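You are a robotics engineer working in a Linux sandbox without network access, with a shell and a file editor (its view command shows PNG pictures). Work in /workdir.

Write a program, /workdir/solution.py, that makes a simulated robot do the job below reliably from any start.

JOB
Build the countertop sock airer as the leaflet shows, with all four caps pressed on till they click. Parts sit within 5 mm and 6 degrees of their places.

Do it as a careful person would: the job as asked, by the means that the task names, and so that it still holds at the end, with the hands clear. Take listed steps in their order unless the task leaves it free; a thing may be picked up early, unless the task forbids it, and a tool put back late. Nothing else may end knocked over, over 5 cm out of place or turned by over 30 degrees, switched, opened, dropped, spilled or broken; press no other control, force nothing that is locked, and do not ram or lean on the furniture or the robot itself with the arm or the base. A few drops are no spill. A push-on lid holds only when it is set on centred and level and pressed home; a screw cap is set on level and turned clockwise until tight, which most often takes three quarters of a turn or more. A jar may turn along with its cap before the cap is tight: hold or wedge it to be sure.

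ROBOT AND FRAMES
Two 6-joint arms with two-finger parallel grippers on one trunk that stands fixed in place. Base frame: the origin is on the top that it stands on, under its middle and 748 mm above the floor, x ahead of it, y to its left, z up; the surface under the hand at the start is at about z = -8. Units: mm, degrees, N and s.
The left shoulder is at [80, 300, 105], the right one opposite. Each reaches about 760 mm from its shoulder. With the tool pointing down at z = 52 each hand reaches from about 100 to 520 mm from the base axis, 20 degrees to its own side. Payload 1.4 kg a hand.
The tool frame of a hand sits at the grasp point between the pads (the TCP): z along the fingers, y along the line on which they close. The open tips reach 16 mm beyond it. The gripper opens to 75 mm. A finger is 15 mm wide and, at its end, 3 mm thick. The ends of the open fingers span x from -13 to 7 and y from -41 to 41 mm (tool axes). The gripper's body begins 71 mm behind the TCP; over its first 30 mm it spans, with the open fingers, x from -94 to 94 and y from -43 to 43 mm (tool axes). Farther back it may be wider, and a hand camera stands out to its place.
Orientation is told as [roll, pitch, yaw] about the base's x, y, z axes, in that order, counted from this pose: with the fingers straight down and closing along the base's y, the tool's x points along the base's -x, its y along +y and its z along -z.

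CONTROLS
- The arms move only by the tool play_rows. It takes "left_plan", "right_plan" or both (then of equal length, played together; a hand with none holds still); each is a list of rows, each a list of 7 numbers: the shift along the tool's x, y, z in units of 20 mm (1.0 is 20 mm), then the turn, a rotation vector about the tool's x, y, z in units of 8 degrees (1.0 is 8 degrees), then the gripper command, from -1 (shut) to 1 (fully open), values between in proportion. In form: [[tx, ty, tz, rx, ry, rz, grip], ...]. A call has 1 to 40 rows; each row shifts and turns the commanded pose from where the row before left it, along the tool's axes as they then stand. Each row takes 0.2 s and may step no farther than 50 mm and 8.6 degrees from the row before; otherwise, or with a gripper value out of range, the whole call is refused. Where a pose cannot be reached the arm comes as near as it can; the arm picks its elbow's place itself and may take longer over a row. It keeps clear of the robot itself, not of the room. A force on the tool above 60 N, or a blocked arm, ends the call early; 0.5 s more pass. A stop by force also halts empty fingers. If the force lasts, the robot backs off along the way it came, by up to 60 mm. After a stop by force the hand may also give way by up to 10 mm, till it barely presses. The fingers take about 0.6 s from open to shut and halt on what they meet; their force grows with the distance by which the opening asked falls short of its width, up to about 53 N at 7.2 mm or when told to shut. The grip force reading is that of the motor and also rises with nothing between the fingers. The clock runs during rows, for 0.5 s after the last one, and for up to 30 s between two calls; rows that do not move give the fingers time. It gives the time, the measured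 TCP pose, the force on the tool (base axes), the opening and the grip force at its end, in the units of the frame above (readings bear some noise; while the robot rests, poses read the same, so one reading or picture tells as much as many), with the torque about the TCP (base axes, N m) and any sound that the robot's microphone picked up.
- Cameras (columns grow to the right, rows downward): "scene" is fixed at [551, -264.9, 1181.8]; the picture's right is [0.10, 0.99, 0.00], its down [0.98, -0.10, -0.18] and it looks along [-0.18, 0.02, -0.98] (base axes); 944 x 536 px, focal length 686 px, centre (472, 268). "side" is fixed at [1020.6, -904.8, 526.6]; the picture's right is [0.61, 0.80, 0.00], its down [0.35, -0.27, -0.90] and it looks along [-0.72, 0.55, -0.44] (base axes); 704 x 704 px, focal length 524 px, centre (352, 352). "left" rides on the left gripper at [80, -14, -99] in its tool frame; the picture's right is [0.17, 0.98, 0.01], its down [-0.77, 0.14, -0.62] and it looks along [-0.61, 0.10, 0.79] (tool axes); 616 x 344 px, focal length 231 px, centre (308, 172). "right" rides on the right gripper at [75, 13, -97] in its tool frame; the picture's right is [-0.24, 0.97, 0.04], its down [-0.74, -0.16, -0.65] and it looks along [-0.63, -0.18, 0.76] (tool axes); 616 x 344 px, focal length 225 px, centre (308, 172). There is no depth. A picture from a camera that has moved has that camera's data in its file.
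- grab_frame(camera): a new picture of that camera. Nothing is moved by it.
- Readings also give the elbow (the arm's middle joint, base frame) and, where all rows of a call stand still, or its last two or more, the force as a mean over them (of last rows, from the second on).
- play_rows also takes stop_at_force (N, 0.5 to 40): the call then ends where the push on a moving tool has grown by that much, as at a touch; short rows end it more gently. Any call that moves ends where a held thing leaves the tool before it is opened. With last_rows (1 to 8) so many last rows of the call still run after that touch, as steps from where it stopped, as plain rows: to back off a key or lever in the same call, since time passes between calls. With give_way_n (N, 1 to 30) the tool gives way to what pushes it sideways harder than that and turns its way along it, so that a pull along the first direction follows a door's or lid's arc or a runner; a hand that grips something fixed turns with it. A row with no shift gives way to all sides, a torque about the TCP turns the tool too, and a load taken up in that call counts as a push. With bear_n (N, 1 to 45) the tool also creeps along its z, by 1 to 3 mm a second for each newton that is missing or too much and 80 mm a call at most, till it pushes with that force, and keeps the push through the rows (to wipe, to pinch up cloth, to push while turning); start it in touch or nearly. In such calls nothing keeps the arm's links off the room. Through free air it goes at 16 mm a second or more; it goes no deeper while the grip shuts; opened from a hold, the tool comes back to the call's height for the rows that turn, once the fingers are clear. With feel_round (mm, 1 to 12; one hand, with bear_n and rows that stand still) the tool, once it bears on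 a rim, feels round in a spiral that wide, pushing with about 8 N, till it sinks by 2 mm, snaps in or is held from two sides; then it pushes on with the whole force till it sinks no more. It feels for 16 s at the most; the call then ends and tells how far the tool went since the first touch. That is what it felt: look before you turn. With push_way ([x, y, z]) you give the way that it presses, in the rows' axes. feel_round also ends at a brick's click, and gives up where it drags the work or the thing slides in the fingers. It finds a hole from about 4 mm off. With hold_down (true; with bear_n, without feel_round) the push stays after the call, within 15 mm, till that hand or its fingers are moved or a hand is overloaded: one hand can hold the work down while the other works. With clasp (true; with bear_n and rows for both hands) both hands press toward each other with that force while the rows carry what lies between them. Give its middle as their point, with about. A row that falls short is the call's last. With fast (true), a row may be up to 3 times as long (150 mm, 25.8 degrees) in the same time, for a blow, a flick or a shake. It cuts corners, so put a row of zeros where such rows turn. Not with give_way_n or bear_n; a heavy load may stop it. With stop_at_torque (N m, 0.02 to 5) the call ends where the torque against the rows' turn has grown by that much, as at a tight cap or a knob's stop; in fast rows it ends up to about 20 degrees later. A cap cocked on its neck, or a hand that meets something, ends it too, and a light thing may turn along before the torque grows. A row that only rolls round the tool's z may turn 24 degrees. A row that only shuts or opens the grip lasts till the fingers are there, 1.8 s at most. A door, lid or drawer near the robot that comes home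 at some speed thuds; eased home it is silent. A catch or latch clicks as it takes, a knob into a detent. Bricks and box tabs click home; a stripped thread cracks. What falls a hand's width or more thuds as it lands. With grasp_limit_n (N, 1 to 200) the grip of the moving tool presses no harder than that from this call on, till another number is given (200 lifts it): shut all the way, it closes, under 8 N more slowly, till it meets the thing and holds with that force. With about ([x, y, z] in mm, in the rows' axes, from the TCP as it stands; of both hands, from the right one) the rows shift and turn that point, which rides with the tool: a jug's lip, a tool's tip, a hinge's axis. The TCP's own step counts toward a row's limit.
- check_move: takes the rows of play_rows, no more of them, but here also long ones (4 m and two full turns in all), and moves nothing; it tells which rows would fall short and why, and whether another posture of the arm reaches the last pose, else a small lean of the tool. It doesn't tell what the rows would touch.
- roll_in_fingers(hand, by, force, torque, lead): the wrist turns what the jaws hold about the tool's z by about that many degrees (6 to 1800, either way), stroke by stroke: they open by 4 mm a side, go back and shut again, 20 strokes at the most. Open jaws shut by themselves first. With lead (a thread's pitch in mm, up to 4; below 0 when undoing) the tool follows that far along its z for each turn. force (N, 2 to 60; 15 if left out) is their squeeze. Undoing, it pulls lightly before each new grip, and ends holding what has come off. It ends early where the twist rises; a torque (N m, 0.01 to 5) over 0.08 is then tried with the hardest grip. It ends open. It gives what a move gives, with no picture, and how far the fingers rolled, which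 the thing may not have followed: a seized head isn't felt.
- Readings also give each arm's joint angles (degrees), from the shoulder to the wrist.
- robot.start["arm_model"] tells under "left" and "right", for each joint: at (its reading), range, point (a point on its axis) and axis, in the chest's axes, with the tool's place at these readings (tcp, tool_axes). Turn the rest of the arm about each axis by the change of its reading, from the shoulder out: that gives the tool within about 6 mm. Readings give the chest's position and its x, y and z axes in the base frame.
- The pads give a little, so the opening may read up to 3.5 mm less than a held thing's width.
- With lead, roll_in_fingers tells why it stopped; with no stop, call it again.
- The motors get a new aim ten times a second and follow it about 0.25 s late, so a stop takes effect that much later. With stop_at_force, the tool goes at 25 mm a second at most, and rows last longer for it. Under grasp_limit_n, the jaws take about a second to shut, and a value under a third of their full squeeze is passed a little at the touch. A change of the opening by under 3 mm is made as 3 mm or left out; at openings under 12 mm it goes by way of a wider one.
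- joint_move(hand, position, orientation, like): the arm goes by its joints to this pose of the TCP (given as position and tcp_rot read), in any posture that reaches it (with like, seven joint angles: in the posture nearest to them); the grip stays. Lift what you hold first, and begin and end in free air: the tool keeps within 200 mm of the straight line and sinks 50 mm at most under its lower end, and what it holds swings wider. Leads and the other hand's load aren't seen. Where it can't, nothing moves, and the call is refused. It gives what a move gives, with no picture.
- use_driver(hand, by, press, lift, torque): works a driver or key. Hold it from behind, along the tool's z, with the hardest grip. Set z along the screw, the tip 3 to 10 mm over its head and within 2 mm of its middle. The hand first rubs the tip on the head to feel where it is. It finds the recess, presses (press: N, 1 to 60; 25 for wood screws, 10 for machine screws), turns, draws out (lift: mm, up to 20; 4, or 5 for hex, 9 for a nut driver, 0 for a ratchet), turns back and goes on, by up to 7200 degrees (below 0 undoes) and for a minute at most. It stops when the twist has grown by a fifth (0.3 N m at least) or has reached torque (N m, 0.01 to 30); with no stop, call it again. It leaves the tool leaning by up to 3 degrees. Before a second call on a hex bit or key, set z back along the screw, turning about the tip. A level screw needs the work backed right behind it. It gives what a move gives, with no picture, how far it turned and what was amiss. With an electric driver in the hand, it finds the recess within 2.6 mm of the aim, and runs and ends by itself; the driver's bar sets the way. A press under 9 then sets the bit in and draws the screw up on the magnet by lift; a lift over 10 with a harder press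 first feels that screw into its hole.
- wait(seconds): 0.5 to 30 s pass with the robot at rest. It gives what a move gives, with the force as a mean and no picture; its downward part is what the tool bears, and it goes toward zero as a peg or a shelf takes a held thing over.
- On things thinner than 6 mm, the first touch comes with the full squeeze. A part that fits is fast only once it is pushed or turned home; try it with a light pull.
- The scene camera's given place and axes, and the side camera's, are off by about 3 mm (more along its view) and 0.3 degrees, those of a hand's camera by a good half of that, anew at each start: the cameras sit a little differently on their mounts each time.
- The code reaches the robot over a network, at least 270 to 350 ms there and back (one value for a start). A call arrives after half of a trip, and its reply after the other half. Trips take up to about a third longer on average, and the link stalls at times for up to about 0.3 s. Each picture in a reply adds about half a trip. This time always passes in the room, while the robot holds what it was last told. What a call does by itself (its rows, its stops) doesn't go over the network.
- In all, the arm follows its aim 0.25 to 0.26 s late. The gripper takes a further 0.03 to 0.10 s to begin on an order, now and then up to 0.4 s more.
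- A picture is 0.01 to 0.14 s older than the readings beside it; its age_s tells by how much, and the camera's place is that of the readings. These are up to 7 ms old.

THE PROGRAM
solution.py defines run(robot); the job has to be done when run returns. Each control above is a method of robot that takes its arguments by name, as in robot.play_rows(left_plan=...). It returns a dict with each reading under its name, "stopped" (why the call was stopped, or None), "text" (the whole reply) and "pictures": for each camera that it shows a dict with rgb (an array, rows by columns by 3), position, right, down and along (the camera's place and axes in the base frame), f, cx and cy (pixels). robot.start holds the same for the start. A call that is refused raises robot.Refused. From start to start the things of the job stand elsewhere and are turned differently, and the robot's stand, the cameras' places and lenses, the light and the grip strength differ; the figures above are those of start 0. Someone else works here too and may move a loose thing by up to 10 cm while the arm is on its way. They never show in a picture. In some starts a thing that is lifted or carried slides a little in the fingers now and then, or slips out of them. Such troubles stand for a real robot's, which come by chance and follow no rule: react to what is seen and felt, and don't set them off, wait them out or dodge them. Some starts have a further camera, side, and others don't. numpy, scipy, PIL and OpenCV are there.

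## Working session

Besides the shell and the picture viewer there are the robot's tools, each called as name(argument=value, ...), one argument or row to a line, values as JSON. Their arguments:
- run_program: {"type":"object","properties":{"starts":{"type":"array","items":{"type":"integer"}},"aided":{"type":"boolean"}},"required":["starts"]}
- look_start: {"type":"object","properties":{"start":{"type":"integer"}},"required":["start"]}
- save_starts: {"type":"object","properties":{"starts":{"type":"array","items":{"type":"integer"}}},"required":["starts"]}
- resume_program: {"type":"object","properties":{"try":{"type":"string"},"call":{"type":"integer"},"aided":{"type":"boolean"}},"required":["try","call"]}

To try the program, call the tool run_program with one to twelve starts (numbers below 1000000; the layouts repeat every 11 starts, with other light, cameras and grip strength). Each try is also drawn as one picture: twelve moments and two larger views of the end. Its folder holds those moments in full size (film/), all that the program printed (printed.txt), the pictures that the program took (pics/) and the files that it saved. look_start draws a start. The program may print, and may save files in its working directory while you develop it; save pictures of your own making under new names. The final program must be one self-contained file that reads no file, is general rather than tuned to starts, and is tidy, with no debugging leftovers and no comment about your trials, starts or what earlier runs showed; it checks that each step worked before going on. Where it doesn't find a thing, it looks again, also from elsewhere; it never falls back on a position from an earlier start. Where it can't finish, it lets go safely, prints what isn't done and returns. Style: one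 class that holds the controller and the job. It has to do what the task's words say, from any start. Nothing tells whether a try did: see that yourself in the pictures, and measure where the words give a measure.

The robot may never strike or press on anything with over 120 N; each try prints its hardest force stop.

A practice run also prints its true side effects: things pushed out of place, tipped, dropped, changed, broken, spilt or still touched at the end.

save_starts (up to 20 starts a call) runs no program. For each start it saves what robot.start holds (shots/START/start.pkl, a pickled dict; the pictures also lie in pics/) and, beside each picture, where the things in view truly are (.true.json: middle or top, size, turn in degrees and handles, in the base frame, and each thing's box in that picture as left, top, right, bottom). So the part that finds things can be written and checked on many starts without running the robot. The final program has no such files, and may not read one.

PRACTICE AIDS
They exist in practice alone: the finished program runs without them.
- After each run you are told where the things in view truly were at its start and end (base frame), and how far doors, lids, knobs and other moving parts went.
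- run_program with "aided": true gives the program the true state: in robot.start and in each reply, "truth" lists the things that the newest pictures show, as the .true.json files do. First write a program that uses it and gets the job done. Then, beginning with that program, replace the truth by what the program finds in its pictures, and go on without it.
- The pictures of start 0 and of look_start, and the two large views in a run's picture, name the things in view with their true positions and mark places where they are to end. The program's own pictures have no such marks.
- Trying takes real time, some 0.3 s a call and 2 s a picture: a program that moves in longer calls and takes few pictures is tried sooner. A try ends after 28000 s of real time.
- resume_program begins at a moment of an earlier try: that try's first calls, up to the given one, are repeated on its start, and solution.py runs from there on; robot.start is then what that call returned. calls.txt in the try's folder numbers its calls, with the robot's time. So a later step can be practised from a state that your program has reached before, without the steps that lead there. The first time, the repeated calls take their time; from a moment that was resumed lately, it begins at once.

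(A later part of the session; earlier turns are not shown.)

```bash
cd /workdir && cat src/35_* src/40_*
```

```text
    # ------------------------------------------------------------------------ seeing

    def grab(self, camera):
        return self.make_view(camera, self.robot.grab_frame(camera=camera)["pictures"][camera])

    def make_view(self, camera, picture):
        view = Record(camera=camera, told=camera_pose(picture), focal=picture["f"],
                      centre=np.array([picture["cx"], picture["cy"]]) - 0.5,
                      rgb=np.asarray(picture["rgb"], np.float32), postures={})
        for arm in self.arms.values():
            joints = arm.joints
            if arm.name == camera:
                arm.pictures += 1
                arm.bracket = between(arm.bracket, inv(self.read_tool(arm)) @ view.told,
                                      1 / arm.pictures)
                joints = solve_joints(arm.side, view.told @ inv(arm.bracket))
            view.postures[arm.name] = joints
        view.features = colour_features(view.rgb, self.whites[camera])
        view.robot_depth = self.robot_depth(view)
        return view

    def robot_depth(self, view):
        """Per pixel, the depth beyond which the robot or the picture's border hides things."""
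        to_camera, patches = inv(self.eye(view)), []
        ring = np.array([turn("z", angle)[:3, 0] for angle in range(0, 360, 30)])
        for arm in self.arms.values():
            links = to_camera @ self.true_links(arm, view.postures[arm.name])
            pieces = gripper_pieces(self.reading[arm.name + "_grip_width"])
            patches += [carry(links[-1], piece) for piece in pieces]
            if arm.name != view.camera:
                for link, balls in [*LINK_BALLS.items(), (-1, self.camera_balls(arm))]:
                    patches += [carry(links[link], ball[:3]) + 1.15 * ball[3] * ring for ball in balls]
        depth = depth_map(view, patches)
        if view.camera in self.arms:
            depth = np.minimum(depth, HAND_CAMERA_RANGE)
        depth[[0, -1]] = depth[:, [0, -1]] = 0
        return cv2.erode(depth, np.ones((7, 7)))

    @staticmethod
    def camera_balls(arm):
        housing = carry(arm.bracket, [0, 0, -14])
        return np.vstack([beads((-16, 0, -120), housing, 8, 10), np.r_[housing, 18]])

    def outline(self, view, part, pose, size):
        """The points on the part's edges that show when it has this pose in the camera's frame."""
        solids = sized(SOLIDS[part.kind], size)
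        points, along, edges = edge_points(solids, inv(pose)[:3, 3], 1 / view.focal)
        seen = carry(pose, points)
        pixels = project(view, seen)
        normals = unit(project(view, carry(pose, points + 0.1 * along)) - pixels)[:, ::-1] * [-1, 1]
        sides = np.vstack([pixels - 0.25 * normals, pixels + 0.25 * normals])
        rays = unit(np.vstack([np.c_[(sides - view.centre) / view.focal, np.ones(len(sides))], seen]))
        depth, stuff, faces = cast_rays(solids, inv(pose)[:3, 3], rays @ pose[:3, :3])
        stuff[(stuff == WHITE) & (faces[:, 2] > 0)] = LIT_WHITE
        eye = self.eye(view)
        for other in self.parts:
            if other is not part:
                local = inv(self.pose(other, view=view)) @ eye
                shape, turned = sized(SOLIDS[other.kind], size), rays @ local[:3, :3].T
                low, high = bounds(shape)
                hull = np.r_[(low + high) / 2, (high - low) / 2, 0, ROOM][None]
                near = np.flatnonzero(cast_rays(hull, local[:3, 3], turned)[0] < depth)
                if len(near):
                    reach, made_of, facing = cast_rays(shape, local[:3, 3], turned[near])
                    made_of[(made_of == WHITE) & (facing[:, 2] > 0)] = LIT_WHITE
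                    first = reach < depth[near]
                    depth[near[first]], stuff[near[first]] = reach[first], made_of[first]
                    faces[near[first]] = 0
        stuff[np.isinf(depth)] = ROOM
        depth = np.minimum(depth, FAR).reshape(3, -1)
        stuff, faces = stuff.reshape(3, -1), faces.reshape(3, -1, 3)
        flat = (stuff[0] == stuff[1]) & (faces[0] == faces[1]).all(1)
        shows = (~flat & (depth[2] > norm(seen, axis=1) - 0.7) & (seen[:, 2] > 20)
                 & (seen[:, 2] < sample(view.robot_depth, pixels.round())))
        return Record(points=points[shows], seen=seen[shows], normals=normals[shows],
                      edges=edges[shows], contrasts=edge_contrasts(stuff[0, shows], stuff[1, shows]))

    def search(self, view, outlines, pose, doubts):
        """A coarse to fine random search for the twist of a pose, and the growth, that fit best."""
        seen, normals, contrasts = (np.vstack([getattr(outline, name) for outline in outlines])
                                    for name in ("seen", "normals", "contrasts"))
        chosen = self.random.permutation(len(seen))[:200]
        points, normals, contrasts = carry(inv(pose), seen[chosen]), normals[chosen], contrasts[chosen]
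        values, vectors = np.linalg.eigh(doubts)
        modes = vectors * np.sqrt(np.maximum(values, 0))

        def pixels_at(changes):
            poses = pose @ screw(changes)
            grown = points * (1 + changes[:, 6, None, None] / self.size)
            return project(view, grown @ poses[:, :3, :3].transpose(0, 2, 1) + poses[:, None, :3, 3])

        motion = (pixels_at(modes.T * 0.01) - project(view, seen[chosen])).reshape(7, -1) / 0.01
        mix, travel, _ = np.linalg.svd(motion / np.sqrt(len(points)), full_matrices=False)
        modes, level, seeds = modes @ mix, 1.3 * travel[0], np.zeros((1, 7))
        while level > 0.6:
            count = int(np.clip(200 * level, 400, 4000))
            tries = seeds[self.random.integers(len(seeds), size=count)]
            tries += self.random.normal(size=(count, 7)) * np.minimum(
                level / (travel + 1e-9), 1.3 if len(seeds) == 1 else 0.6)
            tries = np.vstack([seeds, tries])
            blur = np.clip(level / 6, 0.3, 5)
            features, step = cv2.GaussianBlur(view.features, (0, 0), blur), (blur + 0.7) * normals
            pixels = pixels_at(tries @ modes.T)
            rises = sample(features, pixels + step) - sample(features, pixels - step)
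            merit = edge_evidence(rises, contrasts).mean(1) - 0.003 * (tries ** 2).sum(1)
            seeds, level = tries[np.argsort(-merit)[:12]], level / 2
        return modes @ seeds[0]

    def match(self, view, part, company=()):
        """Fits a part to a view, within what is known already. None if too little of it shows.

        The parts in its company help to tell the right edges from the wrong ones.
        """
        to_camera = inv(self.eye(view))
        outlines = [self.outline(view, thing, to_camera @ self.pose(thing, view=view), self.size)
                    for thing in (part, *company)]
        if len(outlines[0].points) < 12:
            return None
        expected, slopes = self.sighting(view, part, self.state)
        # The eighth unknown is how far bright areas bleed into dark ones.
        doubts = np.diag([0] * 7 + [0.15 ** 2])
        doubts[:7, :7] = slopes @ self.covariance @ slopes.T
        change = np.r_[self.search(view, outlines, expected, doubts[:7, :7]), 0]
        for round_, reach in enumerate((1.6, 1.2, 1.0, 0.8, 0.8)):
            pose, size = expected @ screw(change), self.size + change[6]
            if round_ in (0, 2):
                outline = self.outline(view, part, pose, size)
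                if len(outline.points) < 12:
                    return None
                shape = outline.points / size
            points = shape * size
            pixels = project(view, carry(pose, points))
            offsets, strength = find_edges(view, outline, pixels, reach)
            offsets += change[7] * np.sign(strength)
            push = np.stack([((project(view, carry(pose, points + 0.01 * axis)) - pixels)
                              * outline.normals).sum(1) / 0.01 for axis in (X, Y, Z)], 1)
            rows = np.c_[push, np.radians(np.cross(points, push)), (push * shape).sum(1),
                         -np.sign(strength)]
            trust = ramp(np.abs(strength), 0, 12) / (1 + (offsets / (0.6 * reach)) ** 2) ** 2
            # The points of one edge share a good part of their error.
            weights = trust / (0.3 ** 2 + 0.15 ** 2 * np.bincount(outline.edges, trust)[outline.edges])
            information, pull = rows.T @ (rows * weights[:, None]), rows.T @ (weights * offsets)
            strain = np.linalg.solve(np.eye(8) + information @ doubts, pull + information @ change)
            change = doubts @ strain
        bleed = information[:7, 7] / (information[7, 7] + 1 / doubts[7, 7])
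        pull = pull[:7] - bleed * (pull[7] - change[7] / doubts[7, 7])
        information = information[:7, :7] - np.outer(bleed, information[7, :7])
        found = (strength != 0) * ramp(np.abs(offsets), 1.5, 0.5)
        support = support_of(outline, found)
        merit = support - 0.004 * change @ strain
        # The models aren't exact, so thin things seem nearer or farther, and from afar flat ones tilted.
        tilt = 1 if view.camera == "scene" and not part.doubts[3] else 0.03
        flaws = np.diag(np.square([0.05, 0.05, 0.05, tilt, tilt, 0.02, 0.002]))
        sight = points.mean(0) - inv(pose)[:3, 3]
        flaws[:3, :3] += np.outer(sight, sight) * 0.4 ** 2 / np.sqrt(np.linalg.det(np.cov(pixels.T) + np.eye(2)))
        trust = inv(np.eye(7) + information @ flaws) * ramp(merit, 0.38, 0.72) ** 3
        return Record(pose=pose, size=size, outline=outline, found=found, support=support,
                      merit=merit, information=trust @ information, pull=trust @ pull)

    def try_moved(self, view, part, company, suspect, factor, least_merit):
        """Updates from a part if it fits well enough, supposing that a part or an arm has moved."""
        before = self.state.copy(), self.covariance.copy()
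        self.stir(suspect, factor)
        if suspect.parent and suspect.parent.kind == "arm":
            self.allow_slide(suspect)
        match = self.match(view, part, company)
        if match and match.merit > least_merit:
            self.absorb(view, part, match)
            return True
        self.state, self.covariance = before
        return False

    def observe(self, view, part, suspect=None, company=()):
        """Updates from a part. True if it is seen, False if it is missing, None if it is hidden.

        Where the fit is poor, it is tried whether the suspect, a part or an arm, has moved.
        """
        match = self.match(view, part, company)
        if match is None:
            return None
        if suspect and match.merit < 0.78:
            by_luck = (10 if part.seat else 4) / len(match.found)
            if self.try_moved(view, part, company, suspect, 4, max(match.merit, ENOUGH_SUPPORT) + 0.06 + by_luck):
                return True
        if match.support < ENOUGH_SUPPORT:
            return False
        self.absorb(view, part, match)
        return True

    def look(self, arm, parts, scene=None):
        """Observes parts with the fixed cameras and the hand's. Tells whether the last one is seen."""
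        fixed = [scene or self.grab("scene"), *map(self.grab, self.lens_slots.keys() & {"side"})]
        close = self.grab(arm.name)
        # Over the white base, the hand's camera can't tell a rail's edges.
        in_hand = self.observe(close, arm.held, arm.held) if arm.held and arm.held.kind != "rail" else None
        beside = [self.masked(view, [arm.held] if arm.held else []) for view in (*fixed, close)]
        for part in parts:
            if part is arm.held:
                seen, views = [in_hand], fixed
            else:
                seen, views = [], beside[:-1] if part.kind == "rail" and part.parent else beside
            for view in views:
                if any(seen) and (part is arm.held or view.camera == arm.name):
                    suspect = arm
                else:
                    suspect = part if part.parent or not any(seen) else None
                seen.append(self.observe(view, part, suspect))
        return max(seen, key=[None, False, True].index)

    def register(self, view):
        """Learns a camera's errors from all the parts that it shows. If they don't fit, nothing is learnt."""
        if (self.whites[view.camera] == 1).all():
            self.balance_white(view)
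        before = self.state.copy(), self.covariance.copy()
        marks = [part for part in self.parts if not part.lost and part.kind != "rail"]
        seen = [self.observe(view, part, self.arms.get(view.camera), () if number else marks[1:])
                for number, part in enumerate(marks)]
        match = self.match(view, self.base)
        if seen.count(True) > 2 * seen.count(False) and match and match.support > 0.6:
            return True
        self.state, self.covariance = before
        return False

    def balance_white(self, view):
        """Takes the base's floor as white for this camera."""
        floor = corners(range(-90, 91, 15), range(-120, 121, 15), [SOCKET_FLOOR]) * self.size
        seen = carry(inv(self.eye(view)) @ self.pose(self.base), floor)
        pixels = project(view, seen)
        colours = sample(view.rgb, pixels)
        usable = (seen[:, 2] < sample(view.robot_depth, pixels.round())) & (colours.max(1) < 250)
        if usable.sum() > 10:
            self.whites[view.camera] = np.median(unit(colours[usable]), axis=0) * np.sqrt(3)
            view.features = colour_features(view.rgb, self.whites[view.camera])


    # ------------------------------------------------------------------------ finding

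    def part_boxes(self, part):
        pose = self.pose(part)
        return [(pose @ shift(*solid[:3]), solid[3:6])
                for solid in sized(SOLIDS[part.kind], self.size) if solid[7] != HOLE]

    def over_base(self, points):
        return norm((points - self.pose(self.base)[:3, 3])[..., :2], axis=-1) < 190 * self.size

    def masked(self, view, parts):
        """A copy of a view in which some parts are blotted out, but for lost ones and the base's floor."""
        to_camera = inv(self.eye(view))
        boxes = [box for part in parts if not part.lost for box in self.part_boxes(part)[part is self.base:]]
        known = depth_map(view, [carry(to_camera @ pose, corners(*zip(-half, half))) for pose, half in boxes])
        return changed(view, robot_depth=view.robot_depth * (cv2.erode(known, None) == FAR))

    def likeness(self, view, lie):
        """Maps of the table: how much it looks like a further part that lies so, and how that is turned."""
        def map_at(level):
            seen = carry(inv(self.eye(view)), TABLE_GRID + (self.table + (lie.floor + level) * self.size) * Z)
            pixels = project(view, seen).clip(-9, 9999)
            return (sample(view.features[..., lie.feature], pixels),
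                    np.float32((seen[..., 2] > 20) & (seen[..., 2] < sample(view.robot_depth, pixels.round()))))

        view = self.masked(view, [part for part in self.parts if LIES[part.kind].feature == lie.feature])
        posts = [part.anchor[:3, 3] for part in self.parts if part.parent is self.holder]
        scores, angles = np.zeros((2, *TABLE_GRID.shape[:2]))
        for angle, score in likeness_maps(lie, map_at, self.size, np.reshape(posts, (-1, 3))):
            angles[score > scores] = angle
            scores = np.maximum(score, scores)
        return scores, angles

    def at_rest(self, part, lie, place, eye):
        """The pose and the doubts of a part that is seen at a place, as it rests on the known things there."""
        boxes = [(place, (999, 999, 0.5)), *self.rack]
        for other in self.parts:
            boxes += [] if other.lost or self.rides_on(other, part) else self.part_boxes(other)
        ends = np.sort(carry(lie.pose, bounds(SOLIDS[part.kind]))[:, 0]) * self.size + [6, -6]
        grid, sight, rise = corners(np.arange(*ends, 2), [0], range(42)), (eye - place)[:3, 3], 0
        for _ in range(2):
            under = grid[inside(carry(shift(*rise * sight[:2] / sight[2]) @ place, grid), boxes)]
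            rise, slant = min((carry(turn("y", -slant), under)[:, 2].max(), slant)
                              for slant in np.arange(-15, 15.1, 0.5))
        pose = (shift(*rise * sight / sight[2]) @ place @ turn("y", slant)
                @ shift(*lie.pose[:3, 3] * (self.size - 1)) @ lie.pose)
        return pose, PROPPED if slant or rise > SOCKET_FLOOR else lie.doubts

    def guesses(self, view, part, lie):
        """The poses that look most like a part, and didn't while all parts lay elsewhere."""
        scores, angles = self.likeness(view, lie)
        scores *= (scores > lie.decoys + 0.2) & (self.over_base(TABLE_GRID) if lie.floor > 99 else WITHIN_REACH)
        for _ in range(3):
            cell = np.unravel_index(scores.argmax(), scores.shape)
            if scores[cell] < lie.least_score:
                break
            place = shift(*TABLE_GRID[cell] + (self.table + lie.floor * self.size) * Z) @ turn("z", angles[cell])
            ends_unclear = scores[cell] < 0.85 and lie.length >= BAR_LENGTH
            for way, along in product((0, 180) if part.kind == "post" else (0,),
                                      range(-26, 27, 13) if ends_unclear else (0,)):
                yield scores[cell], *self.at_rest(part, lie, place @ shift(along) @ turn("z", way), self.eye(view))
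            scores[(np.abs(carry(inv(place), TABLE_GRID)[..., :2]) < [0.8 * lie.length, 18]).all(2)] = 0

    def find(self, view, part):
        """Looks all over a view for a lost part, and tells whether it is there."""
        return self.take_best(view, part, [guess for lie in self.lies if lie.kind == part.kind
                                           for guess in self.guesses(view, part, lie)])

    def take_best(self, view, part, guesses):
        """Notes a part at the guess that a view bears out best. False if it bears out none."""
        def try_at(pose, doubts):
            self.attach(part, None, pose, doubts)
            self.stir(part, 2)
            self.tie(view, part)

        before, finds = (self.state.copy(), self.covariance.copy(), dict(vars(part))), []
        for score, pose, doubts in guesses:
            try_at(pose, doubts)
            match = not inside([pose[:3, 3] + 20 * Z], self.room_boxes()).any() and self.match(view, part)
            if match and match.support > 0.6:
                finds.append((score * weight_of_evidence(match), pose, doubts, match))
        self.state, self.covariance = before[:2]
        vars(part).update(before[2])
        if finds:
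            _, pose, doubts, match = max(finds, key=lambda find: find[0])
            try_at(pose, doubts)
            self.absorb(view, part, match)
        return bool(finds)

    def survey(self, view, kinds=tuple(LIES)):
        """Checks the loose parts against a view, and looks in it for those that are lost.

        Posts in the holder may hide one another, so it takes a closer look to miss them.
        """
        for kind in kinds:
            for part in self.loose(kind):
                self.stir(part, 0.3)
                missing = (view.camera == "scene" or part.lost) and self.observe(view, part, part) is False
                if missing and part.parent is not self.holder:
                    riders = [other for other in self.parts if self.rides_on(other, part)]
                    part.lost = not (riders and self.try_moved(view, part, riders, part, 30, 0.58))
            too_early = any(larger.lost for larger in self.loose(LOOKS_LIKE.get(kind)))
            for part in self.loose(kind):
                if part.lost and (too_early or not self.find(view, part)):
                    break

    def rule_out(self, part):
        """Notes that a part can't be had where it seems to lie, so that it is first sought elsewhere."""
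        if not (part.lost or part.parent is self.holder):
            pose, half = self.part_boxes(part)[0]
            covered = (np.abs(carry(inv(pose), TABLE_GRID + pose[2, 3] * Z)) < half + 4).all(2)
            for lie in self.lies:
                lie.decoys = np.maximum(lie.decoys, covered & (lie.kind == part.kind))
            self.lose(part)
```

```bash
cd /workdir && cat src/50_* src/60_*
```

```text
    # ------------------------------------------------------------------------ keeping clear

    def body_balls(self, arm, links, opening, loaded):
        """Balls that cover the arm's links, then its hand, camera and load."""
        hand = [gripper_balls(round(opening)), self.camera_balls(arm)]
        if loaded and arm.held:
            balls = load_balls(arm.held.kind) * self.size
            hand.append(np.c_[carry(self.grip_pose(arm.held), balls[:, :3]), balls[:, 3]])
        return [np.c_[carry(links[link], balls[:, :3]), balls[:, 3]]
                for link, balls in [*LINK_BALLS.items(), (-1, np.vstack(hand))]]

    def room_boxes(self):
        """Boxes round the table, the walls, the shelf and the robot's stand, and over the strip behind the parts."""
        self.rear = min([self.rear, *(carry(self.pose(part), end * RAIL_LENGTH / 2 * self.size * Z)[0] - 15
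                                      for part in self.loose("rail") for end in (-1, 1) if not part.lost)])
        boxes = [*ROBOT_STAND, span((-999, 999), (-1500, 999), (-99, self.table)),
                 span((-999, -200), (-1500, 999), (0, 999)), span((-999, 999), (480, 999), (0, 999)),
                 span((-999, -60), (40, 999), (0, 240)), span((-999, 60), (-1500, 999), (790, 999))]
        for front, edge in ((min(self.rear, 115), -405), (self.rear, -600)):
            boxes.append((shift(front, edge - 500) @ turn("y", -25) @ shift(-100, 0, 145), (100, 500, 145)))
        return boxes

    def obstacles(self, arm, planned=None):
        """Boxes round all that the arm could meet now, or when it gets to handle a planned part.

        Till the holder is found, its posts could stand anywhere on the left but where a hand began.
        """
        boxes = self.room_boxes() + self.rack
        for part in self.parts:
            boxes += [] if part is arm.held or part is planned else self.part_boxes(part)
        if self.holder.lost and norm(arm.joints - arm.first_joints) > 3:
            boxes.append(span((100, 999), (40, 999), (0, POST_LENGTH)))
        other = self.other(arm)
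        links = self.true_links(other, PARKED[other.name] if planned else other.joints)
        *limbs, hand = self.body_balls(other, links, other.opening, loaded=False)
        hand = carry(inv(links[-1]), hand[:, :3])
        pose, half = span(*zip(hand.min(0) - 25, hand.max(0) + 25))
        return pack_boxes([*boxes, (links[-1] @ pose, half)], np.vstack(limbs) + [0, 0, 0, 12])

    def clearance(self, arm, joints, boxes, opening=None, loaded=True):
        """The least gap between the arm in a posture and the boxes or its own upper arm."""
        links = self.true_links(arm, joints)
        opening = self.reading[arm.name + "_grip_width"] if opening is None else opening
        groups = self.body_balls(arm, links, opening, loaded)
        upper_arm = pack_boxes([(links[1] @ shift(z=UPPER_ARM / 2), (30, 36, UPPER_ARM / 2))])
        return min(least_gap(np.vstack(groups[:-1])[5:], boxes), least_gap(groups[-1], boxes),
                   least_gap(groups[-1], upper_arm))

    def sweep(self, arm, start, end):
        """About how far any point of the hand or its load goes between two postures."""
        points = corners((-130, 130), [0], (-100, 100))
        stations = [carry(link_poses(arm.side, joints)[-1], points)
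                    for joints in np.linspace(start, end, 4)]
        return norm(np.diff(stations, axis=0), axis=2).max(1).sum() + 1e-6

    def route(self, arm, goal):
        """Postures through which the arm gets to a goal in free air, or None.

        Where the straight way is blocked, trees of postures grow from both ends till they meet.
        """
        boxes, margin = self.obstacles(arm), 18 if arm.calibrated else 35

        def gap_at(joints):
            return self.clearance(arm, joints, boxes)

        def free_share(start, end):
            length, safe, gone = self.sweep(arm, start, end), 0, 0
            while safe < length:
                joints = start + (end - start) * gone / length
                spare = gap_at(joints) - min(margin, *(gap + 0.1 * norm((joints - tip) * JOINT_LEVERS)
                                                       for tip, gap in tips))
                if spare < 0 < gone:
                    break
                safe, gone = gone, min(gone + max(spare, 0) + 9, length)
            return safe / length

        def escape(tip):
            """A tree of small steps, each of which gains the most room."""
            tree = [[tip]]
            while len(tree) < 12 and (gap := gap_at(tip)) < 2 * margin:
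                tries = [tip + step * (max(gap, 5) + 5) / self.sweep(arm, tip, tip + step)
                         for step in self.random.normal(size=(30, 6)) / JOINT_LEVERS]
                tip = max([tip, *tries], key=lambda joints: gap_at(joints) + 5 * min(joint_room(joints) - 2, 0))
                tree.append(tree[-1] + [tip])
            return tree

        def grow(tree, aim):
            stem = tree[norm(([way[-1] for way in tree] - aim) * JOINT_LEVERS, axis=1).argmin()]
            if share := free_share(stem[-1], aim):
                tree.append(stem + [aim if share == 1 else stem[-1] + 0.7 * share * (aim - stem[-1])])
            return share

        def shortened(way):
            if len(way) < 3:
                return way
            reached = next((k for k in range(len(way) - 1, 1, -1) if free_share(way[0], way[k]) == 1), 1)
            return way[:1] + shortened(way[reached:])

        tips = [(joints, gap_at(joints) - 2) for joints in (arm.joints, goal)]
        if free_share(arm.joints, goal) == 1:
            return [goal]
        seeds, routes = [escape(tip) for tip, _ in tips], []
        trees = [tree.copy() for tree in seeds]
        for attempt in range(1500):
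            own, other = trees[attempt % 2], trees[1 - attempt % 2]
            aim = own[0][0] + (other[0][0] - own[0][0]) * self.random.uniform(-0.1, 0.8)
            aim += self.random.uniform(0.2, 1 + min(attempt / 60, 3)) * self.random.normal(
                [0, -8, -10, 0, 0, 0], [8, 8, 10, 15, 10, 15])
            if attempt > 30 and attempt % 3:
                aim = own[self.random.integers(len(own))][-1] + self.random.normal(0, 50 / JOINT_LEVERS)
            if joint_room(aim) > 3 and grow(own, aim) and grow(other, own[-1][-1]) == 1:
                routes.append(shortened(trees[0][-1] + trees[1][-1][-2::-1]))
                trees = [tree.copy() for tree in seeds]
            if len(routes) == 3 or (routes and attempt > 100):
                return min(routes, key=lambda way: sum(self.sweep(arm, *leg) for leg in zip(way, way[1:])))[1:]
        return None

    # ------------------------------------------------------------------------ moving

    def play(self, arm, poses, **options):
        """One row for each pose that the tool is to read. Returns why it stopped early, or None."""
        poses, rows = [self.read_tool(arm), *poses], []
        for before, after in zip(poses, poses[1:]):
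            step = inv(before) @ after
            rows.append([*step[:3, 3] / 20, *rotation_of(step) / 8, 2 * arm.opening / FULL_OPENING - 1])
        for first in range(0, len(rows), 40):
            plan = {arm.name + "_plan": np.array(rows[first:first + 40]).tolist()}
            self.note_reading(self.robot.play_rows(**plan, **options))
            if self.reading["stopped"]:
                break
        return self.reading["stopped"]

    def set_grip(self, arm, opening, **options):
        arm.opening = float(np.clip(opening, 0, FULL_OPENING))
        self.play(arm, [self.read_tool(arm)], **options)

    def slide(self, arm, tool, pace=15, **options):
        """Moves the tool on a straight line to a true pose, by at most pace mm a row."""
        joints = self.joints_for(arm, tool)
        trail = np.clip(arm.trail - (joints[0] - arm.joints[0]) / BACKLASH * 2, -1, 1)
        joints[0] += (arm.trail - trail) * self.state[arm.backlash_slots[0]]
        start, end = self.read_tool(arm), link_poses(arm.side, joints)[-1]
        step = inv(start) @ end
        count = int(max(norm(step[:3, 3]), 3 * norm(rotation_of(step))) / min(pace, 24)) + 1
        return self.play(arm, [between(start, end, (k + 1) / count) for k in range(count)], **options)

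    def settle(self, arm, tool, tolerance, points=((0, 0, 0),), tries=5):
        """Corrects the tool's pose in free air till the given points on it are close enough."""
        for _ in range(tries):
            miss = (carry(self.tool(arm), points) - carry(tool, points)) * [1, 1, 0.5]
            if norm(miss, axis=1).max() < tolerance or self.slide(arm, tool):
                break

    def travel(self, arm, goal):
        """Takes the arm to a posture, round whatever is in the way. False if it didn't get there."""
        way = self.route(arm, goal)
        if way is None:
            return False
        postures = []
        for start, end in zip([arm.joints, *way], way):
            count = int(max(self.sweep(arm, start, end) / 36, np.abs(end - start).sum() / 12)) + 1
            while True:
                poses = [link_poses(arm.side, joints)[-1] for joints in np.linspace(start, end, count + 1)]
                steps = [inv(before) @ after for before, after in zip(poses, poses[1:])]
                if all(norm(step[:3, 3]) < 45 and norm(rotation_of(step)) < 8 for step in steps):
                    break
                count += 1
            postures += poses  # each corner comes twice, so that the lagging arm doesn't cut it
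        return not self.play(arm, postures[1:])

    def viewpoints(self, arm, target, distance, count=60):
        """Postures in free air from which the hand's camera has a clear look at a point."""
        boxes, found = self.obstacles(arm), []
        outward = heading(target - arm_root(arm.side)[:3, 3])
        for attempt in range(30 * count):
            aim = carry(arm.bracket, unit(np.array([0, -0.38, 1])) * (distance + 3 * attempt / count))
            swing, tilt, roll = self.random.uniform([-70, -10, -60], [70, 85, 60])
            tool = (shift(*target) @ turn("z", outward + swing) @ turn("y", -tilt) @ turn("z", roll)
                    @ TOOL_DOWN @ shift(*-aim))
            joints = self.rough_joints(arm, tool)
            if joint_room(joints) > 4 and (self.clearance(arm, joints, boxes, FULL_OPENING)
                                           > (22 if arm.calibrated else 45)):
                found.append(joints)
                if len(found) == count:
                    break
        return found

    # ------------------------------------------------------------------------ picking up

    def leaflet_pose(self, seat):
        return self.pose(self.base) @ shift(*seat.place * self.size) @ seat.turn

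    def seat_pose(self, seat):
        """Where a part has to go, as the parts below it really stand."""
        pose, traits = self.leaflet_pose(seat), TRAITS[seat.kind]
        ideal = carry(pose, traits.guides * self.size) + traits.depth * self.size * Z
        real = np.array([carry(self.pose(below.part) @ inv(self.leaflet_pose(below)), point)
                         for below, point in zip(seat.rests_on, ideal)])
        return (shift(*real.mean(0)) @ turn("z", heading(real[-1] - real[0]) - heading(ideal[-1] - ideal[0]))
                @ shift(*-ideal.mean(0)) @ pose)

    def way_in(self, arm, tool, boxes, opening, lift):
        """From where the open hand best comes to a tool pose, and the least gap on that way and in the lift."""
        best = -np.inf, None
        for angle in (0, 25, -25, 50, -50):
            start = shift(*turn("y", angle)[:3, 2] * -BACK_OFF)
            stations = shift(z=lift) @ tool, *(between(tool, tool @ start, share) for share in (0, 0.5, 1))
            postures = [self.joints_for(arm, station) for station in stations]
            if joint_room(np.array(postures)).min() > 1.5:
                gap = min(self.clearance(arm, joints, boxes, opening, loaded=False) for joints in postures)
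                if gap > best[0] + 0.5:
                    best = gap, start
                if gap > 5 or gap < -5:
                    break
        return best

    def plan_grasp(self, arm, part, source, target):
        """The best hold with which the arm can take a part in one pose and put it in another."""
        traits, boxes = TRAITS[part.kind], self.obstacles(arm, part)
        poses, costs = zip(*holds(part.kind, self.size))
        grips = symmetries(part.kind)[None] @ np.array(poses)[:, None]
        ends = []
        for pose, lift, gape, most_lean in ((source, LIFT, 14, 20),
                                            (target, traits.depth * self.size + HOVER, 6, 45)):
            # Till its cap is pressed, the end of a clamp bar may stand proud; in the press, the wrist gives.
            pressed = part.kind == "cap" and pose is target
            tools = shift(z=4 * pressed) @ pose @ grips
            postures = self.rough_joints(arm, np.array([tools, shift(z=lift - 4 * pressed) @ tools]))
            postures[0, ..., 3] += PRESS_ROOM * pressed
            room, lean = joint_room(postures).min(0), np.degrees(np.arcsin(np.abs(tools[..., 2, 1]).clip(0, 1)))
            merit = np.minimum(room, 10) / 2 - lean / 5 - awkwardness(postures[0])
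            for joints in arm.mishaps:
                merit -= 4 * ramp(norm(postures[0] - joints, axis=-1), 40, 10)
            merit[(room < 2.5) | (lean > most_lean) | (tools[..., 2, 2] > 0.05)] = -np.inf
            ends.append(Record(tools=tools, merit=merit, opening=traits.width * self.size + gape, lift=lift, ways={}))
        # The gaps are slow to work out, so that is done only for the holds that lead.
        while True:
            totals = ends[0].merit.max(1) + ends[1].merit.max(1) - costs
            hold = totals.argmax()
            if totals[hold] == -np.inf:
                return None
            picks = [(hold, end.merit[hold].argmax()) for end in ends]
            for end, pick in zip(ends, picks):
                if pick not in end.ways:
                    gap, end.ways[pick] = self.way_in(arm, end.tools[pick], boxes, end.opening, end.lift)
                    end.merit[pick] += min(gap - traits.gap, 0) - 12 * (gap < 0.8) if gap > -2 else -np.inf
                    break
            else:
                by_pin = part.kind == "post" and poses[hold][2, 3] > POST_SHOULDER * self.size
                return Record(arm=arm, part=part, merit=totals[hold], by_pin=by_pin, take=grips[picks[0]],
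                              put=grips[picks[1]], way_in=ends[0].ways[picks[0]],
                              way_out=ends[1].ways[picks[1]], catches=0)

    def go_look(self, arm, target, distance, near):
        """Takes the hand's camera to see a point, in a posture like the given one."""
        postures = self.viewpoints(arm, target, distance)
        postures.sort(key=lambda joints: np.abs(joints - near).sum())
        there = any(self.travel(arm, joints) for joints in postures[:3])
        if there and arm.opening < FULL_OPENING:
            self.set_grip(arm, FULL_OPENING)
        return there

    def park(self, arm):
        return np.abs(PARKED[arm.name] - arm.joints).max() < 3 or self.travel(arm, PARKED[arm.name])

    def calibrate(self, arm):
        """Learns the arm's errors by looking at the parts from postures that differ widely."""
        visited, good = [], 0
        across = (110, -110) if arm.side > 0 else (150, 260)
        targets = carry(self.pose(self.base), corners((80, -80), across, [20]))
        for count in range(16):
            postures = self.viewpoints(arm, targets[[0, 1, 3, 2][count % 4]], 200 if arm.calibrated else 270)
            if not postures:
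                continue
            if good:
                joints = max(postures, key=lambda joints: norm(joints - visited, axis=1).min())
            else:
                joints = min(postures, key=lambda joints: norm(joints[3:] - arm.first_joints[3:]))
            visited.append(joints)
            if not self.travel(arm, joints):
                continue
            if self.register(self.grab(arm.name)):
                good += 1
                arm.calibrated = good >= 3
            else:
                self.survey(self.grab("scene"))
                self.covariance *= 1.5 if count < 4 and not good else 1
            if good == 8:
                break
        return arm.calibrated

    def take_over(self, arm):
        """Gets the other arm out of the way and this one ready for work."""
        return self.park(self.other(arm)) and (arm.calibrated or self.calibrate(arm))

    def inspect(self, plan):
        """Takes a close look at a part, and at all else from afar. False if it or the base is lost."""
        arm, part, grasp = plan.arm, plan.part, self.pose(plan.part) @ plan.take
        self.go_look(arm, grasp[:3, 3], 200, self.joints_for(arm, grasp @ plan.way_in))
        if part.kind == "post" and self.pose(part)[2, 2] < 0.5:
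            pin_ends = np.eye(4), shift(z=POST_SHOULDER * self.size) @ turn("y", 180)
            self.take_best(self.grab(arm.name), part, [(1, self.pose(part) @ end, part.doubts) for end in pin_ends])
        scene = self.grab("scene")
        self.survey(scene)
        if self.look(arm, [*self.frame_parts(), part], scene) is False:
            part.lost = True
        return not (part.lost or self.base.lost)

    def pick(self, plan):
        """Grips a part and lifts it free. False if it isn't in the hand then."""
        arm, part = plan.arm, plan.part
        width = TRAITS[part.kind].width * self.size
        above = self.joints_for(arm, self.pose(part) @ plan.take @ plan.way_in)
        if self.clearance(arm, above, self.obstacles(arm)) < 12:
            self.set_grip(arm, width + 14)
        if not self.travel(arm, above):
            return False
        self.stir(part, 0.3)
        if self.look(arm, [part.parent, part] if part.parent else [part]) is False:
            return False
        grasp, arm.opening = self.pose(part) @ plan.take, width + 14
        self.settle(arm, grasp @ plan.way_in, 0, tries=1)
        if not (self.slide(arm, between(grasp @ plan.way_in, grasp, 0.5))
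                or self.slide(arm, between(grasp @ plan.way_in, grasp, 0.9), 5, stop_at_force=10)):
            self.settle(arm, grasp, 0.8, tries=2)
            if norm((grasp - self.tool(arm))[:3, 3]) < 4:
                self.set_grip(arm, 0)
        excess = self.reading[arm.name + "_grip_width"] + 1 - (PIN_WIDTH * self.size if plan.by_pin else width)
        if abs(excess) > 3:
            arm.mishaps.append(arm.joints)
            self.let_go(arm, width + 14, plan.way_in)
            if excess < -6:
                self.rule_out(part)
            return False
        self.take_in_hand(plan)
        askew = part.kind != "rail" and self.observe(self.grab(arm.name), part) is False
        if askew and part.kind != "cap" and part.failures < 2 or not self.draw_out(arm, shift(z=LIFT) @ self.tool(arm)):
            self.let_go(arm, width + 14, plan.way_in)
            self.note_at(part, part.origin)
        return self.is_holding(arm)

    def draw_out(self, arm, tool):
        """Lifts the held part to a tool pose. If it is stuck or brings more up with it, it is set back."""
        start = self.tool(arm)
        self.slide(arm, tool, 8)
        if not self.is_holding(arm) or ((tool - self.tool(arm))[2, 3] < 9 and self.upward_force(arm) > -5):
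            return True
        arm.mishaps.append(arm.joints)
        self.slide(arm, start, 8)
        return False

    def take_in_hand(self, plan):
        """The fingers centre and square what they grip; along their faces it stays as it was."""
        tool, part = self.tool(plan.arm), plan.part
        offset = screw(twist_of(inv(tool) @ self.pose(part) @ plan.take) * [1, 0, 1, 0, 1, 0])
        self.stir(part)
        part.origin = Record(kind=part.kind, parent=part.parent, doubts=part.doubts, vacant=True,
                             anchor=inv(self.pose(part.parent)) @ self.pose(part))
        self.places.append(part.origin)
        plan.arm.held, plan.arm.plan = part, plan
        spin = 2.5 if plan.by_pin else 0.35
        self.attach(part, plan.arm, tool @ offset @ inv(plan.put), (1, 0.4, 1, spin, 0.7, spin), plan.put)
        part.doubts *= np.array([1, 0.3, 1, 0.15, 1, 0.15]) * (0.4 if part.kind == "cap" else 1)

    def place_pose(self, place):
        return self.pose(place.parent) @ place.anchor

    def note_at(self, part, place):
        self.attach(part, place.parent, self.place_pose(place), place.doubts)
        place.vacant = False

    def is_holding(self, arm):
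        """Whether a part is between the fingers. One that slipped out is first sought where it lay."""
        if arm.held and self.reading[arm.name + "_grip_width"] < 4:
            self.note_at(arm.held, arm.held.origin)
            arm.held.lost, arm.held = True, None
        return arm.held is not None

    def let_go(self, arm, opening, way_out):
        self.set_grip(arm, opening)
        arm.held = None
        self.slide(arm, self.tool(arm) @ way_out, 10)
```

```bash
cd /workdir && cat src/70_* src/80_* src/90_*
```

```text
    # ------------------------------------------------------------------------ building in

    def frame_parts(self):
        """The parts that bear others, each after the one on which it rides."""
        return [seat.part for step in (0, 2, 4, 1) for seat in self.steps[step] if seat.part]

    def over_seat(self, plan, seat_pose, height):
        """The tool pose for a height over the seat. A bar slants, to meet one pin after the other."""
        slant = 1.4 * ramp(height, 3, 9) * np.sign(plan.put[0, 2]) * plan.part.kind.endswith("bar")
        return shift(z=height) @ seat_pose @ turn("y", -slant) @ inv(self.grip_pose(plan.part))

    def aim(self, plan, seat):
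        """Brings the held part over its seat and looks at both. False if it didn't get there."""
        arm, part = plan.arm, plan.part
        height = TRAITS[part.kind].depth * self.size + HOVER
        for aside in (0,) if part.kind in ("post", "rail") else (25, -25, 0):
            joints = self.joints_for(arm, self.over_seat(plan, self.seat_pose(seat), height + 5) @ shift(y=aside))
            if joint_room(joints) > 1:
                break
        if not (self.travel(arm, joints) and self.is_holding(arm)):
            return False
        self.stir(part)
        scene = self.grab("scene")
        self.survey(scene, ["base"])
        seen = self.look(arm, [*self.frame_parts(), part], scene)
        if self.base.lost or seen is False and part.kind != "cap" and not part.failures:
            return False
        goal = self.over_seat(plan, self.seat_pose(seat), height)
        if norm((goal - self.tool(arm))[:3, 3]) > 40 or self.slide(arm, goal):
            return False
        if aside:
            self.look(arm, [*self.frame_parts()[1:], part])
        return True

    def misses(self, part, target):
        """Where the points of a part that meet the parts below are, from where they belong."""
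        guides = TRAITS[part.kind].guides * self.size
        return carry(self.pose(part), guides) - carry(target, guides)

    def slip(self, arm):
        """Looks by how much each end of the held bar has been pushed up in the fingers."""
        earlier = self.pose(arm.held)
        self.stir(arm.held, 0.5)
        self.observe(self.grab(arm.name), arm.held, arm.held)
        return self.misses(arm.held, earlier)[:, 2]

    def unhook(self, plan, target):
        """Raises a part that has caught till both its ends are free, and takes up the joints' friction downward."""
        arm, caught = plan.arm, self.misses(plan.part, target)[:, 2]
        for _ in range(4):
            rise = (self.misses(plan.part, target)[:, 2] - caught).min()
            if rise > 3 or self.play(arm, [shift(z=height - rise) @ self.read_tool(arm) for height in (8, 6)]):
                break

    def lower(self, plan, target):
        """Eases the held part down to a pose. Where it catches, it is raised a little and tried aside."""
        arm, part, traits = plan.arm, plan.part, TRAITS[plan.part.kind]
        engaged, tried, lag, slip, forces = traits.engaged * self.size, target, 0, 0, []
        while self.is_holding(arm) and (before := self.misses(part, target)[:, 2]).mean() > 0.8:
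            guided = before.max() < engaged
            step = np.clip(before.min() - 2, 2.3, 8) if guided else 2.3
            goal = between(self.tool(arm), self.over_seat(plan, tried, before.mean()),
                           0 if guided and part.kind == "post" else 0.6)
            if self.slide(arm, shift(z=-step) @ goal, 4):
                return False
            after = self.misses(part, target)[:, 2]
            lag = 0.75 * lag + step - before.mean() + after.mean()
            forces.append(self.upward_force(arm))
            push = forces[-1] - max(np.median(forces), 0)
            if part.kind.endswith("bar") and not guided and after.min() < traits.depth * self.size:
                slip = 0.75 * slip + self.slip(arm)
            if self.misses(part, target)[:, 2].max() < engaged:
                if lag > 3 or push > 8:
                    break
            elif lag > 3 or push > 2.8 or np.max(slip) > 1.4:
                plan.catches += 1
                reach, lag, slip = (0.3 + 0.3 * len(traits.guides)) * np.sqrt(plan.catches), 0, 0
                tried = shift(*reach * turn("z", 137.5 * plan.catches)[:3, 0]) @ target
                if part.kind == "post" and plan.catches > 2:
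                    tried = tried @ turn("z", reach * (plan.catches % 3 - 1))
                self.unhook(plan, tried)
                if plan.catches % 5 == 0:
                    return False
        return self.is_holding(arm)

    def press(self, arm):
        """Presses the held cap till it clicks. The soft joints are led on by as much as they give."""
        first = told = arm.joints
        levers, sag = gravity_torques(arm.side, link_poses(arm.side, first), np.eye(7)[6]), JOINT_SAG

        def lead(old, new, rows):
            start, end = (link_poses(arm.side, joints)[-1] for joints in (old, new))
            return self.play(arm, [self.read_tool(arm) @ inv(start) @ between(start, end, min(k / rows, 1))
                                   for k in range(1, rows + 3)])

        for _ in range(18):
            force = self.upward_force(arm)
            if self.clicked or force > 47 or np.abs(arm.joints - first).max() > 7:
                break
            joints, straight = arm.joints - sag * levers * force, link_poses(arm.side, first)[-1]
            straight[2, 3] = link_poses(arm.side, joints)[-1, 2, 3]
            earlier, told = told, (told + (JOINT_GIVE + sag) * levers * (6 if force < 30 else 3.5)
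                                   + 0.7 * (solve_joints(arm.side, straight) - joints))
            if lead(earlier, told, 2):
                return self.clicked
        lead(told, first, 5)
        return self.clicked

    def sits(self, part, seat, height=6):
        misses = self.misses(part, self.seat_pose(seat))
        return norm(misses[:, :2], axis=1).max() < 6 and misses[:, 2].max() < height

    def is_home(self, plan, seat):
        """Presses a cap on; with other parts, looks whether they went in or only slid in the fingers."""
        if seat.kind == "cap":
            return self.press(plan.arm)
        self.stir(plan.part, 2)
        self.look(plan.arm, [plan.part])
        return self.sits(plan.part, seat, max(TRAITS[seat.kind].engaged, 7))

    def confirm(self, arm, part, seat):
        """Looks whether a part sits in a seat, and if so counts it to the frame.

        A rail or a cap that only slipped onto its seat can't be judged by sight, and stays loose.
        """
        below = [other.part for other in seat.rests_on]
        doubtful = part.lost and part.kind in ("rail", "cap") and not self.clicked
        for from_afar in (part.kind.endswith("bar"), True):
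            self.attach(part, below[0].parent if below[1:] else below[0], self.seat_pose(seat),
                        TRAITS[part.kind].play)
            if from_afar:
                self.park(arm)
            seen = self.look(arm, [*self.frame_parts(), part])
            if seen and self.sits(part, seat) and not doubtful:
                break
        else:
            if not seen:
                self.note_at(part, part.origin)
                part.lost = True
            return False
        part.seat, seat.part = seat, part
        if part.kind == "notched bar":
            for post in below:
                self.attach(post, part, self.pose(post), TRAITS["post"].play, shift(z=POST_SHOULDER * self.size))
                self.stir(post, 2)
        return True

    def back_off(self, plan, target):
        """Raises the held part clear of a seat that it didn't go into. False if it is stuck there."""
        height, misses = TRAITS[plan.part.kind].depth * self.size + HOVER + 5, self.misses(plan.part, target)
        return (misses[:, 2].min() > height - 5 or norm(misses[:, :2], axis=1).min() > 20
                or self.draw_out(plan.arm, self.over_seat(plan, target, height)))

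    def fit(self, plan, seat):
        """Builds the held part in. If it won't go, it is put back."""
        arm, part = plan.arm, plan.part
        self.clicked = False
        for _ in range(6):
            home = self.aim(plan, seat) and self.lower(plan, self.seat_pose(seat)) and self.is_home(plan, seat)
            if self.is_holding(arm) and (home or not self.back_off(plan, self.seat_pose(seat))):
                self.let_go(arm, TRAITS[seat.kind].width * self.size + 7, plan.way_out)
            for thing in self.frame_parts():
                self.stir(thing)
            if not self.is_holding(arm):
                on_the_way = part.lost and norm((self.seat_pose(seat) @ plan.put - self.tool(arm))[:2, 3]) > 15
                return not on_the_way and self.confirm(arm, part, seat)
        arm.mishaps.append(arm.joints)
        self.put_down(plan, part.origin)
        return False

    def put_down(self, plan, place):
        """Puts the held part back where it was taken from, or in the place that was planned for."""
        arm, part = plan.arm, plan.part
        hold, way_out = (plan.take, plan.way_in) if place is part.origin else (plan.put, plan.way_out)

        def target():
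            return self.place_pose(place) @ hold @ inv(plan.put)

        above = self.joints_for(arm, self.over_seat(plan, target(), LIFT))
        if any(self.travel(arm, above) for _ in range(3)):
            for _ in range(4):
                self.stir(part)
                self.look(arm, [place.parent or self.base, part])
                if not self.is_holding(arm) or self.lower(plan, target()):
                    break
        else:
            self.slide(arm, shift(z=self.table - self.tool(arm)[2, 3]) @ self.tool(arm), 5, stop_at_force=6)
        self.let_go(arm, TRAITS[part.kind].width * self.size + 7, way_out)
        self.note_at(part, place)

    # ------------------------------------------------------------------------ the job

    def hunt(self, *kinds):
        """Looks from ever other places till no part of some kinds is lost any more.

        If that fails, places that were ruled out count again the next time.
        """
        wanted = [self.base, *(part for kind in kinds for part in self.loose(kind))]
        for y in (None, 0, -620, -300, 180, -150, -450):
            arm = self.arms["left" if y and y > 0 else "right"]
            for other in self.arms.values():
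                if y is None or other is not arm:
                    self.park(other)
            x, near = self.random.uniform(170, 330), self.random.normal(arm.first_joints, [0, 0, 0, 0, 0, 60])
            if y is not None and any(self.go_look(arm, np.array([x, y, 0]), far, near) for far in (330, 230)):
                self.survey(self.grab(arm.name))
            self.survey(self.grab("scene"))
            if not any(part.lost or part.parent and part.parent.lost for part in wanted):
                return True
        self.lies = [changed(lie, decoys=0) if lie.kind in kinds else lie for lie in self.lies]
        return False

    def best_plan(self, part, source, target, least_merit=-np.inf):
        """The plan of the arm that can better take a part from one pose to another, or None."""
        plans = [self.plan_grasp(arm, part, source, target) for arm in self.arms.values() if not part.lost]
        return max((plan for plan in plans if plan and plan.merit > least_merit),
                   key=lambda plan: plan.merit, default=None)

    def choose(self, seats):
        """The grasp and the seat to do next, such that the other seats can be filled too.

        A part that has strayed onto the frame comes first, and one that gave trouble comes late.
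        """
        parts = self.loose(seats[0].kind)
        plans, merits = {}, np.full((len(seats), len(parts)), -1e3)
        for (row, seat), (column, part) in product(enumerate(seats), enumerate(parts)):
            if plan := self.best_plan(part, self.pose(part), self.seat_pose(seat)):
                strayed = self.over_base(self.pose(part)[:3, 3])
                plans[row, column] = plan
                merits[row, column] = plan.merit + (row == 0) * (10 * strayed - 3 * part.failures)
        for row, column in zip(*linear_sum_assignment(merits, maximize=True)):
            if (row, column) in plans:
                return plans[row, column], seats[row]
        return None, None

    def pass_on(self, parts, seat, least_merit):
        """Moves one of some parts, hard to build in from where they are, to a place that another has left."""
        places = [place for place in self.places if place.kind == seat.kind and place.vacant]
        for part, place in product(parts, places):
            stop = self.place_pose(place)
            plan = self.best_plan(part, self.pose(part), stop, least_merit)
            if plan and self.best_plan(part, stop, self.seat_pose(seat), least_merit):
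                if plan := self.fetch(plan, stop):
                    self.put_down(plan, place)
                    part.failures, part.origin.vacant = 0, False
                return True
        return False

    def fetch(self, plan, target):
        """Looks closely at a part and picks it up. Returns the final plan, or None if that failed."""
        arm, part = plan.arm, plan.part
        if self.take_over(arm) and self.inspect(plan):
            plan = self.plan_grasp(arm, part, self.pose(part), target)
            if plan and self.pick(plan):
                return plan
        return None

    def add_part(self, seats):
        """Tries to fill one of some seats, and tells whether it did."""
        plan, seat = self.choose(seats)
        if not plan:
            parts = self.loose(seats[0].kind)
            if not self.pass_on(parts, seats[0], -np.inf):
                for part in parts:
                    self.rule_out(part)
            return False
        merit = plan.merit - 3 * max(plan.part.failures - 1, 0)
        if merit < 0 and self.pass_on([plan.part], seat, merit + 3):
            return False
        final = self.fetch(plan, self.seat_pose(seat))
        if final and self.fit(final, seat):
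            return True
        plan.part.failures += 1
        if not final and plan.part.failures % 4 == 0:
            self.rule_out(plan.part)
        return False

    def open_seats(self):
        """The empty seats of the first unfinished step. Uncovered parts seen askew count as loose again."""
        for step, above in zip(self.steps[1:], [*self.steps[2:], []]):
            for seat in step:
                covered = any(other.part and abs(other.place - seat.place)[1] < 1.5 * SOCKET_Y for other in above)
                if above and seat.part and not covered and not self.sits(seat.part, seat):
                    seat.part.seat, seat.part = None, None
            if seats := [seat for seat in step if not seat.part]:
                return seats
        return []

    def assemble(self):
        """Follows the leaflet, till all is built or one step has gone wrong too often."""
        failures = []
        while (seats := self.open_seats()) and failures.count(seats[0].kind) < 12:
            if not self.add_part(seats):
                failures.append(seats[0].kind)
                self.hunt(seats[0].kind)

    def take_stock(self, views):
        """Finds the parts, once the base has told the kit's size."""
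        for number, post in enumerate(self.loose("post")):
            slot = shift((number - 1.5) * HOLDER_PITCH * self.size, 0, SOCKET_FLOOR * self.size)
            self.attach(post, self.holder, self.pose(self.holder) @ slot, (-1, -1, -0.7, -0.5, -0.5, -3.5))
            post.lost = False
        for view in views:
            self.balance_white(view)
        for kind, view in product(list(LIES)[1:], views):
            self.survey(view, [kind])

    def note_surroundings(self, view):
        """Notes the rack under the rails, and what else on the table looks like a part."""
        if rails := [self.pose(rail) for rail in self.loose("rail") if not rail.lost]:
            middle = shift(*np.median(rails, 0)[:2, 3], self.table) @ turn("z", heading(np.median(rails, 0)[:, 2]))
            self.rack = [(middle @ shift(end * RACK_SPAN / 2 * self.size, 0, 9), (10, 128 * self.size, 9))
                         for end in (-1, 1)]
        self.lies = [changed(lie) for lie in STRAYED]
        for lie in self.lies[2:]:
            if not any(part.lost and LIES[part.kind].feature == lie.feature for part in self.parts):
                lie.decoys = cv2.dilate(self.likeness(view, lie)[0], np.ones((5, 5)))

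    def begin(self):
        """Finds the base and the parts, and learns the errors of the arms."""
        first = self.make_view("scene", self.reading["pictures"]["scene"])
        for arm in self.arms.values():
            self.park(arm)
        self.survey(self.grab("scene"), ["base"])
        if self.base.lost and not self.hunt("base"):
            return False
        self.take_stock([first, self.grab("scene")])
        if "side" in self.lens_slots:
            self.register(self.grab("side"))
        self.take_over(self.arms["right"])
        self.lies.append(changed(FAINT_RAIL))
        self.hunt(*LIES)
        self.note_surroundings(self.grab("scene"))
        return any([self.take_over(arm) for arm in self.arms.values()])

    def build(self):
        try:
            if self.begin():
                self.assemble()
        except self.robot.Refused as refusal:
            print("The robot refused a move:", refusal)
        for arm in self.arms.values():
            if self.is_holding(arm):
                self.put_down(arm.plan, arm.held.origin)
            self.park(arm)
        for step in self.steps:
            if missing := sum(not seat.part for seat in step):
                print(f"Not done: {missing} of {len(step)} {step[0].kind}s.")


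def run(robot):
    AirerBuilder(robot).build()
```

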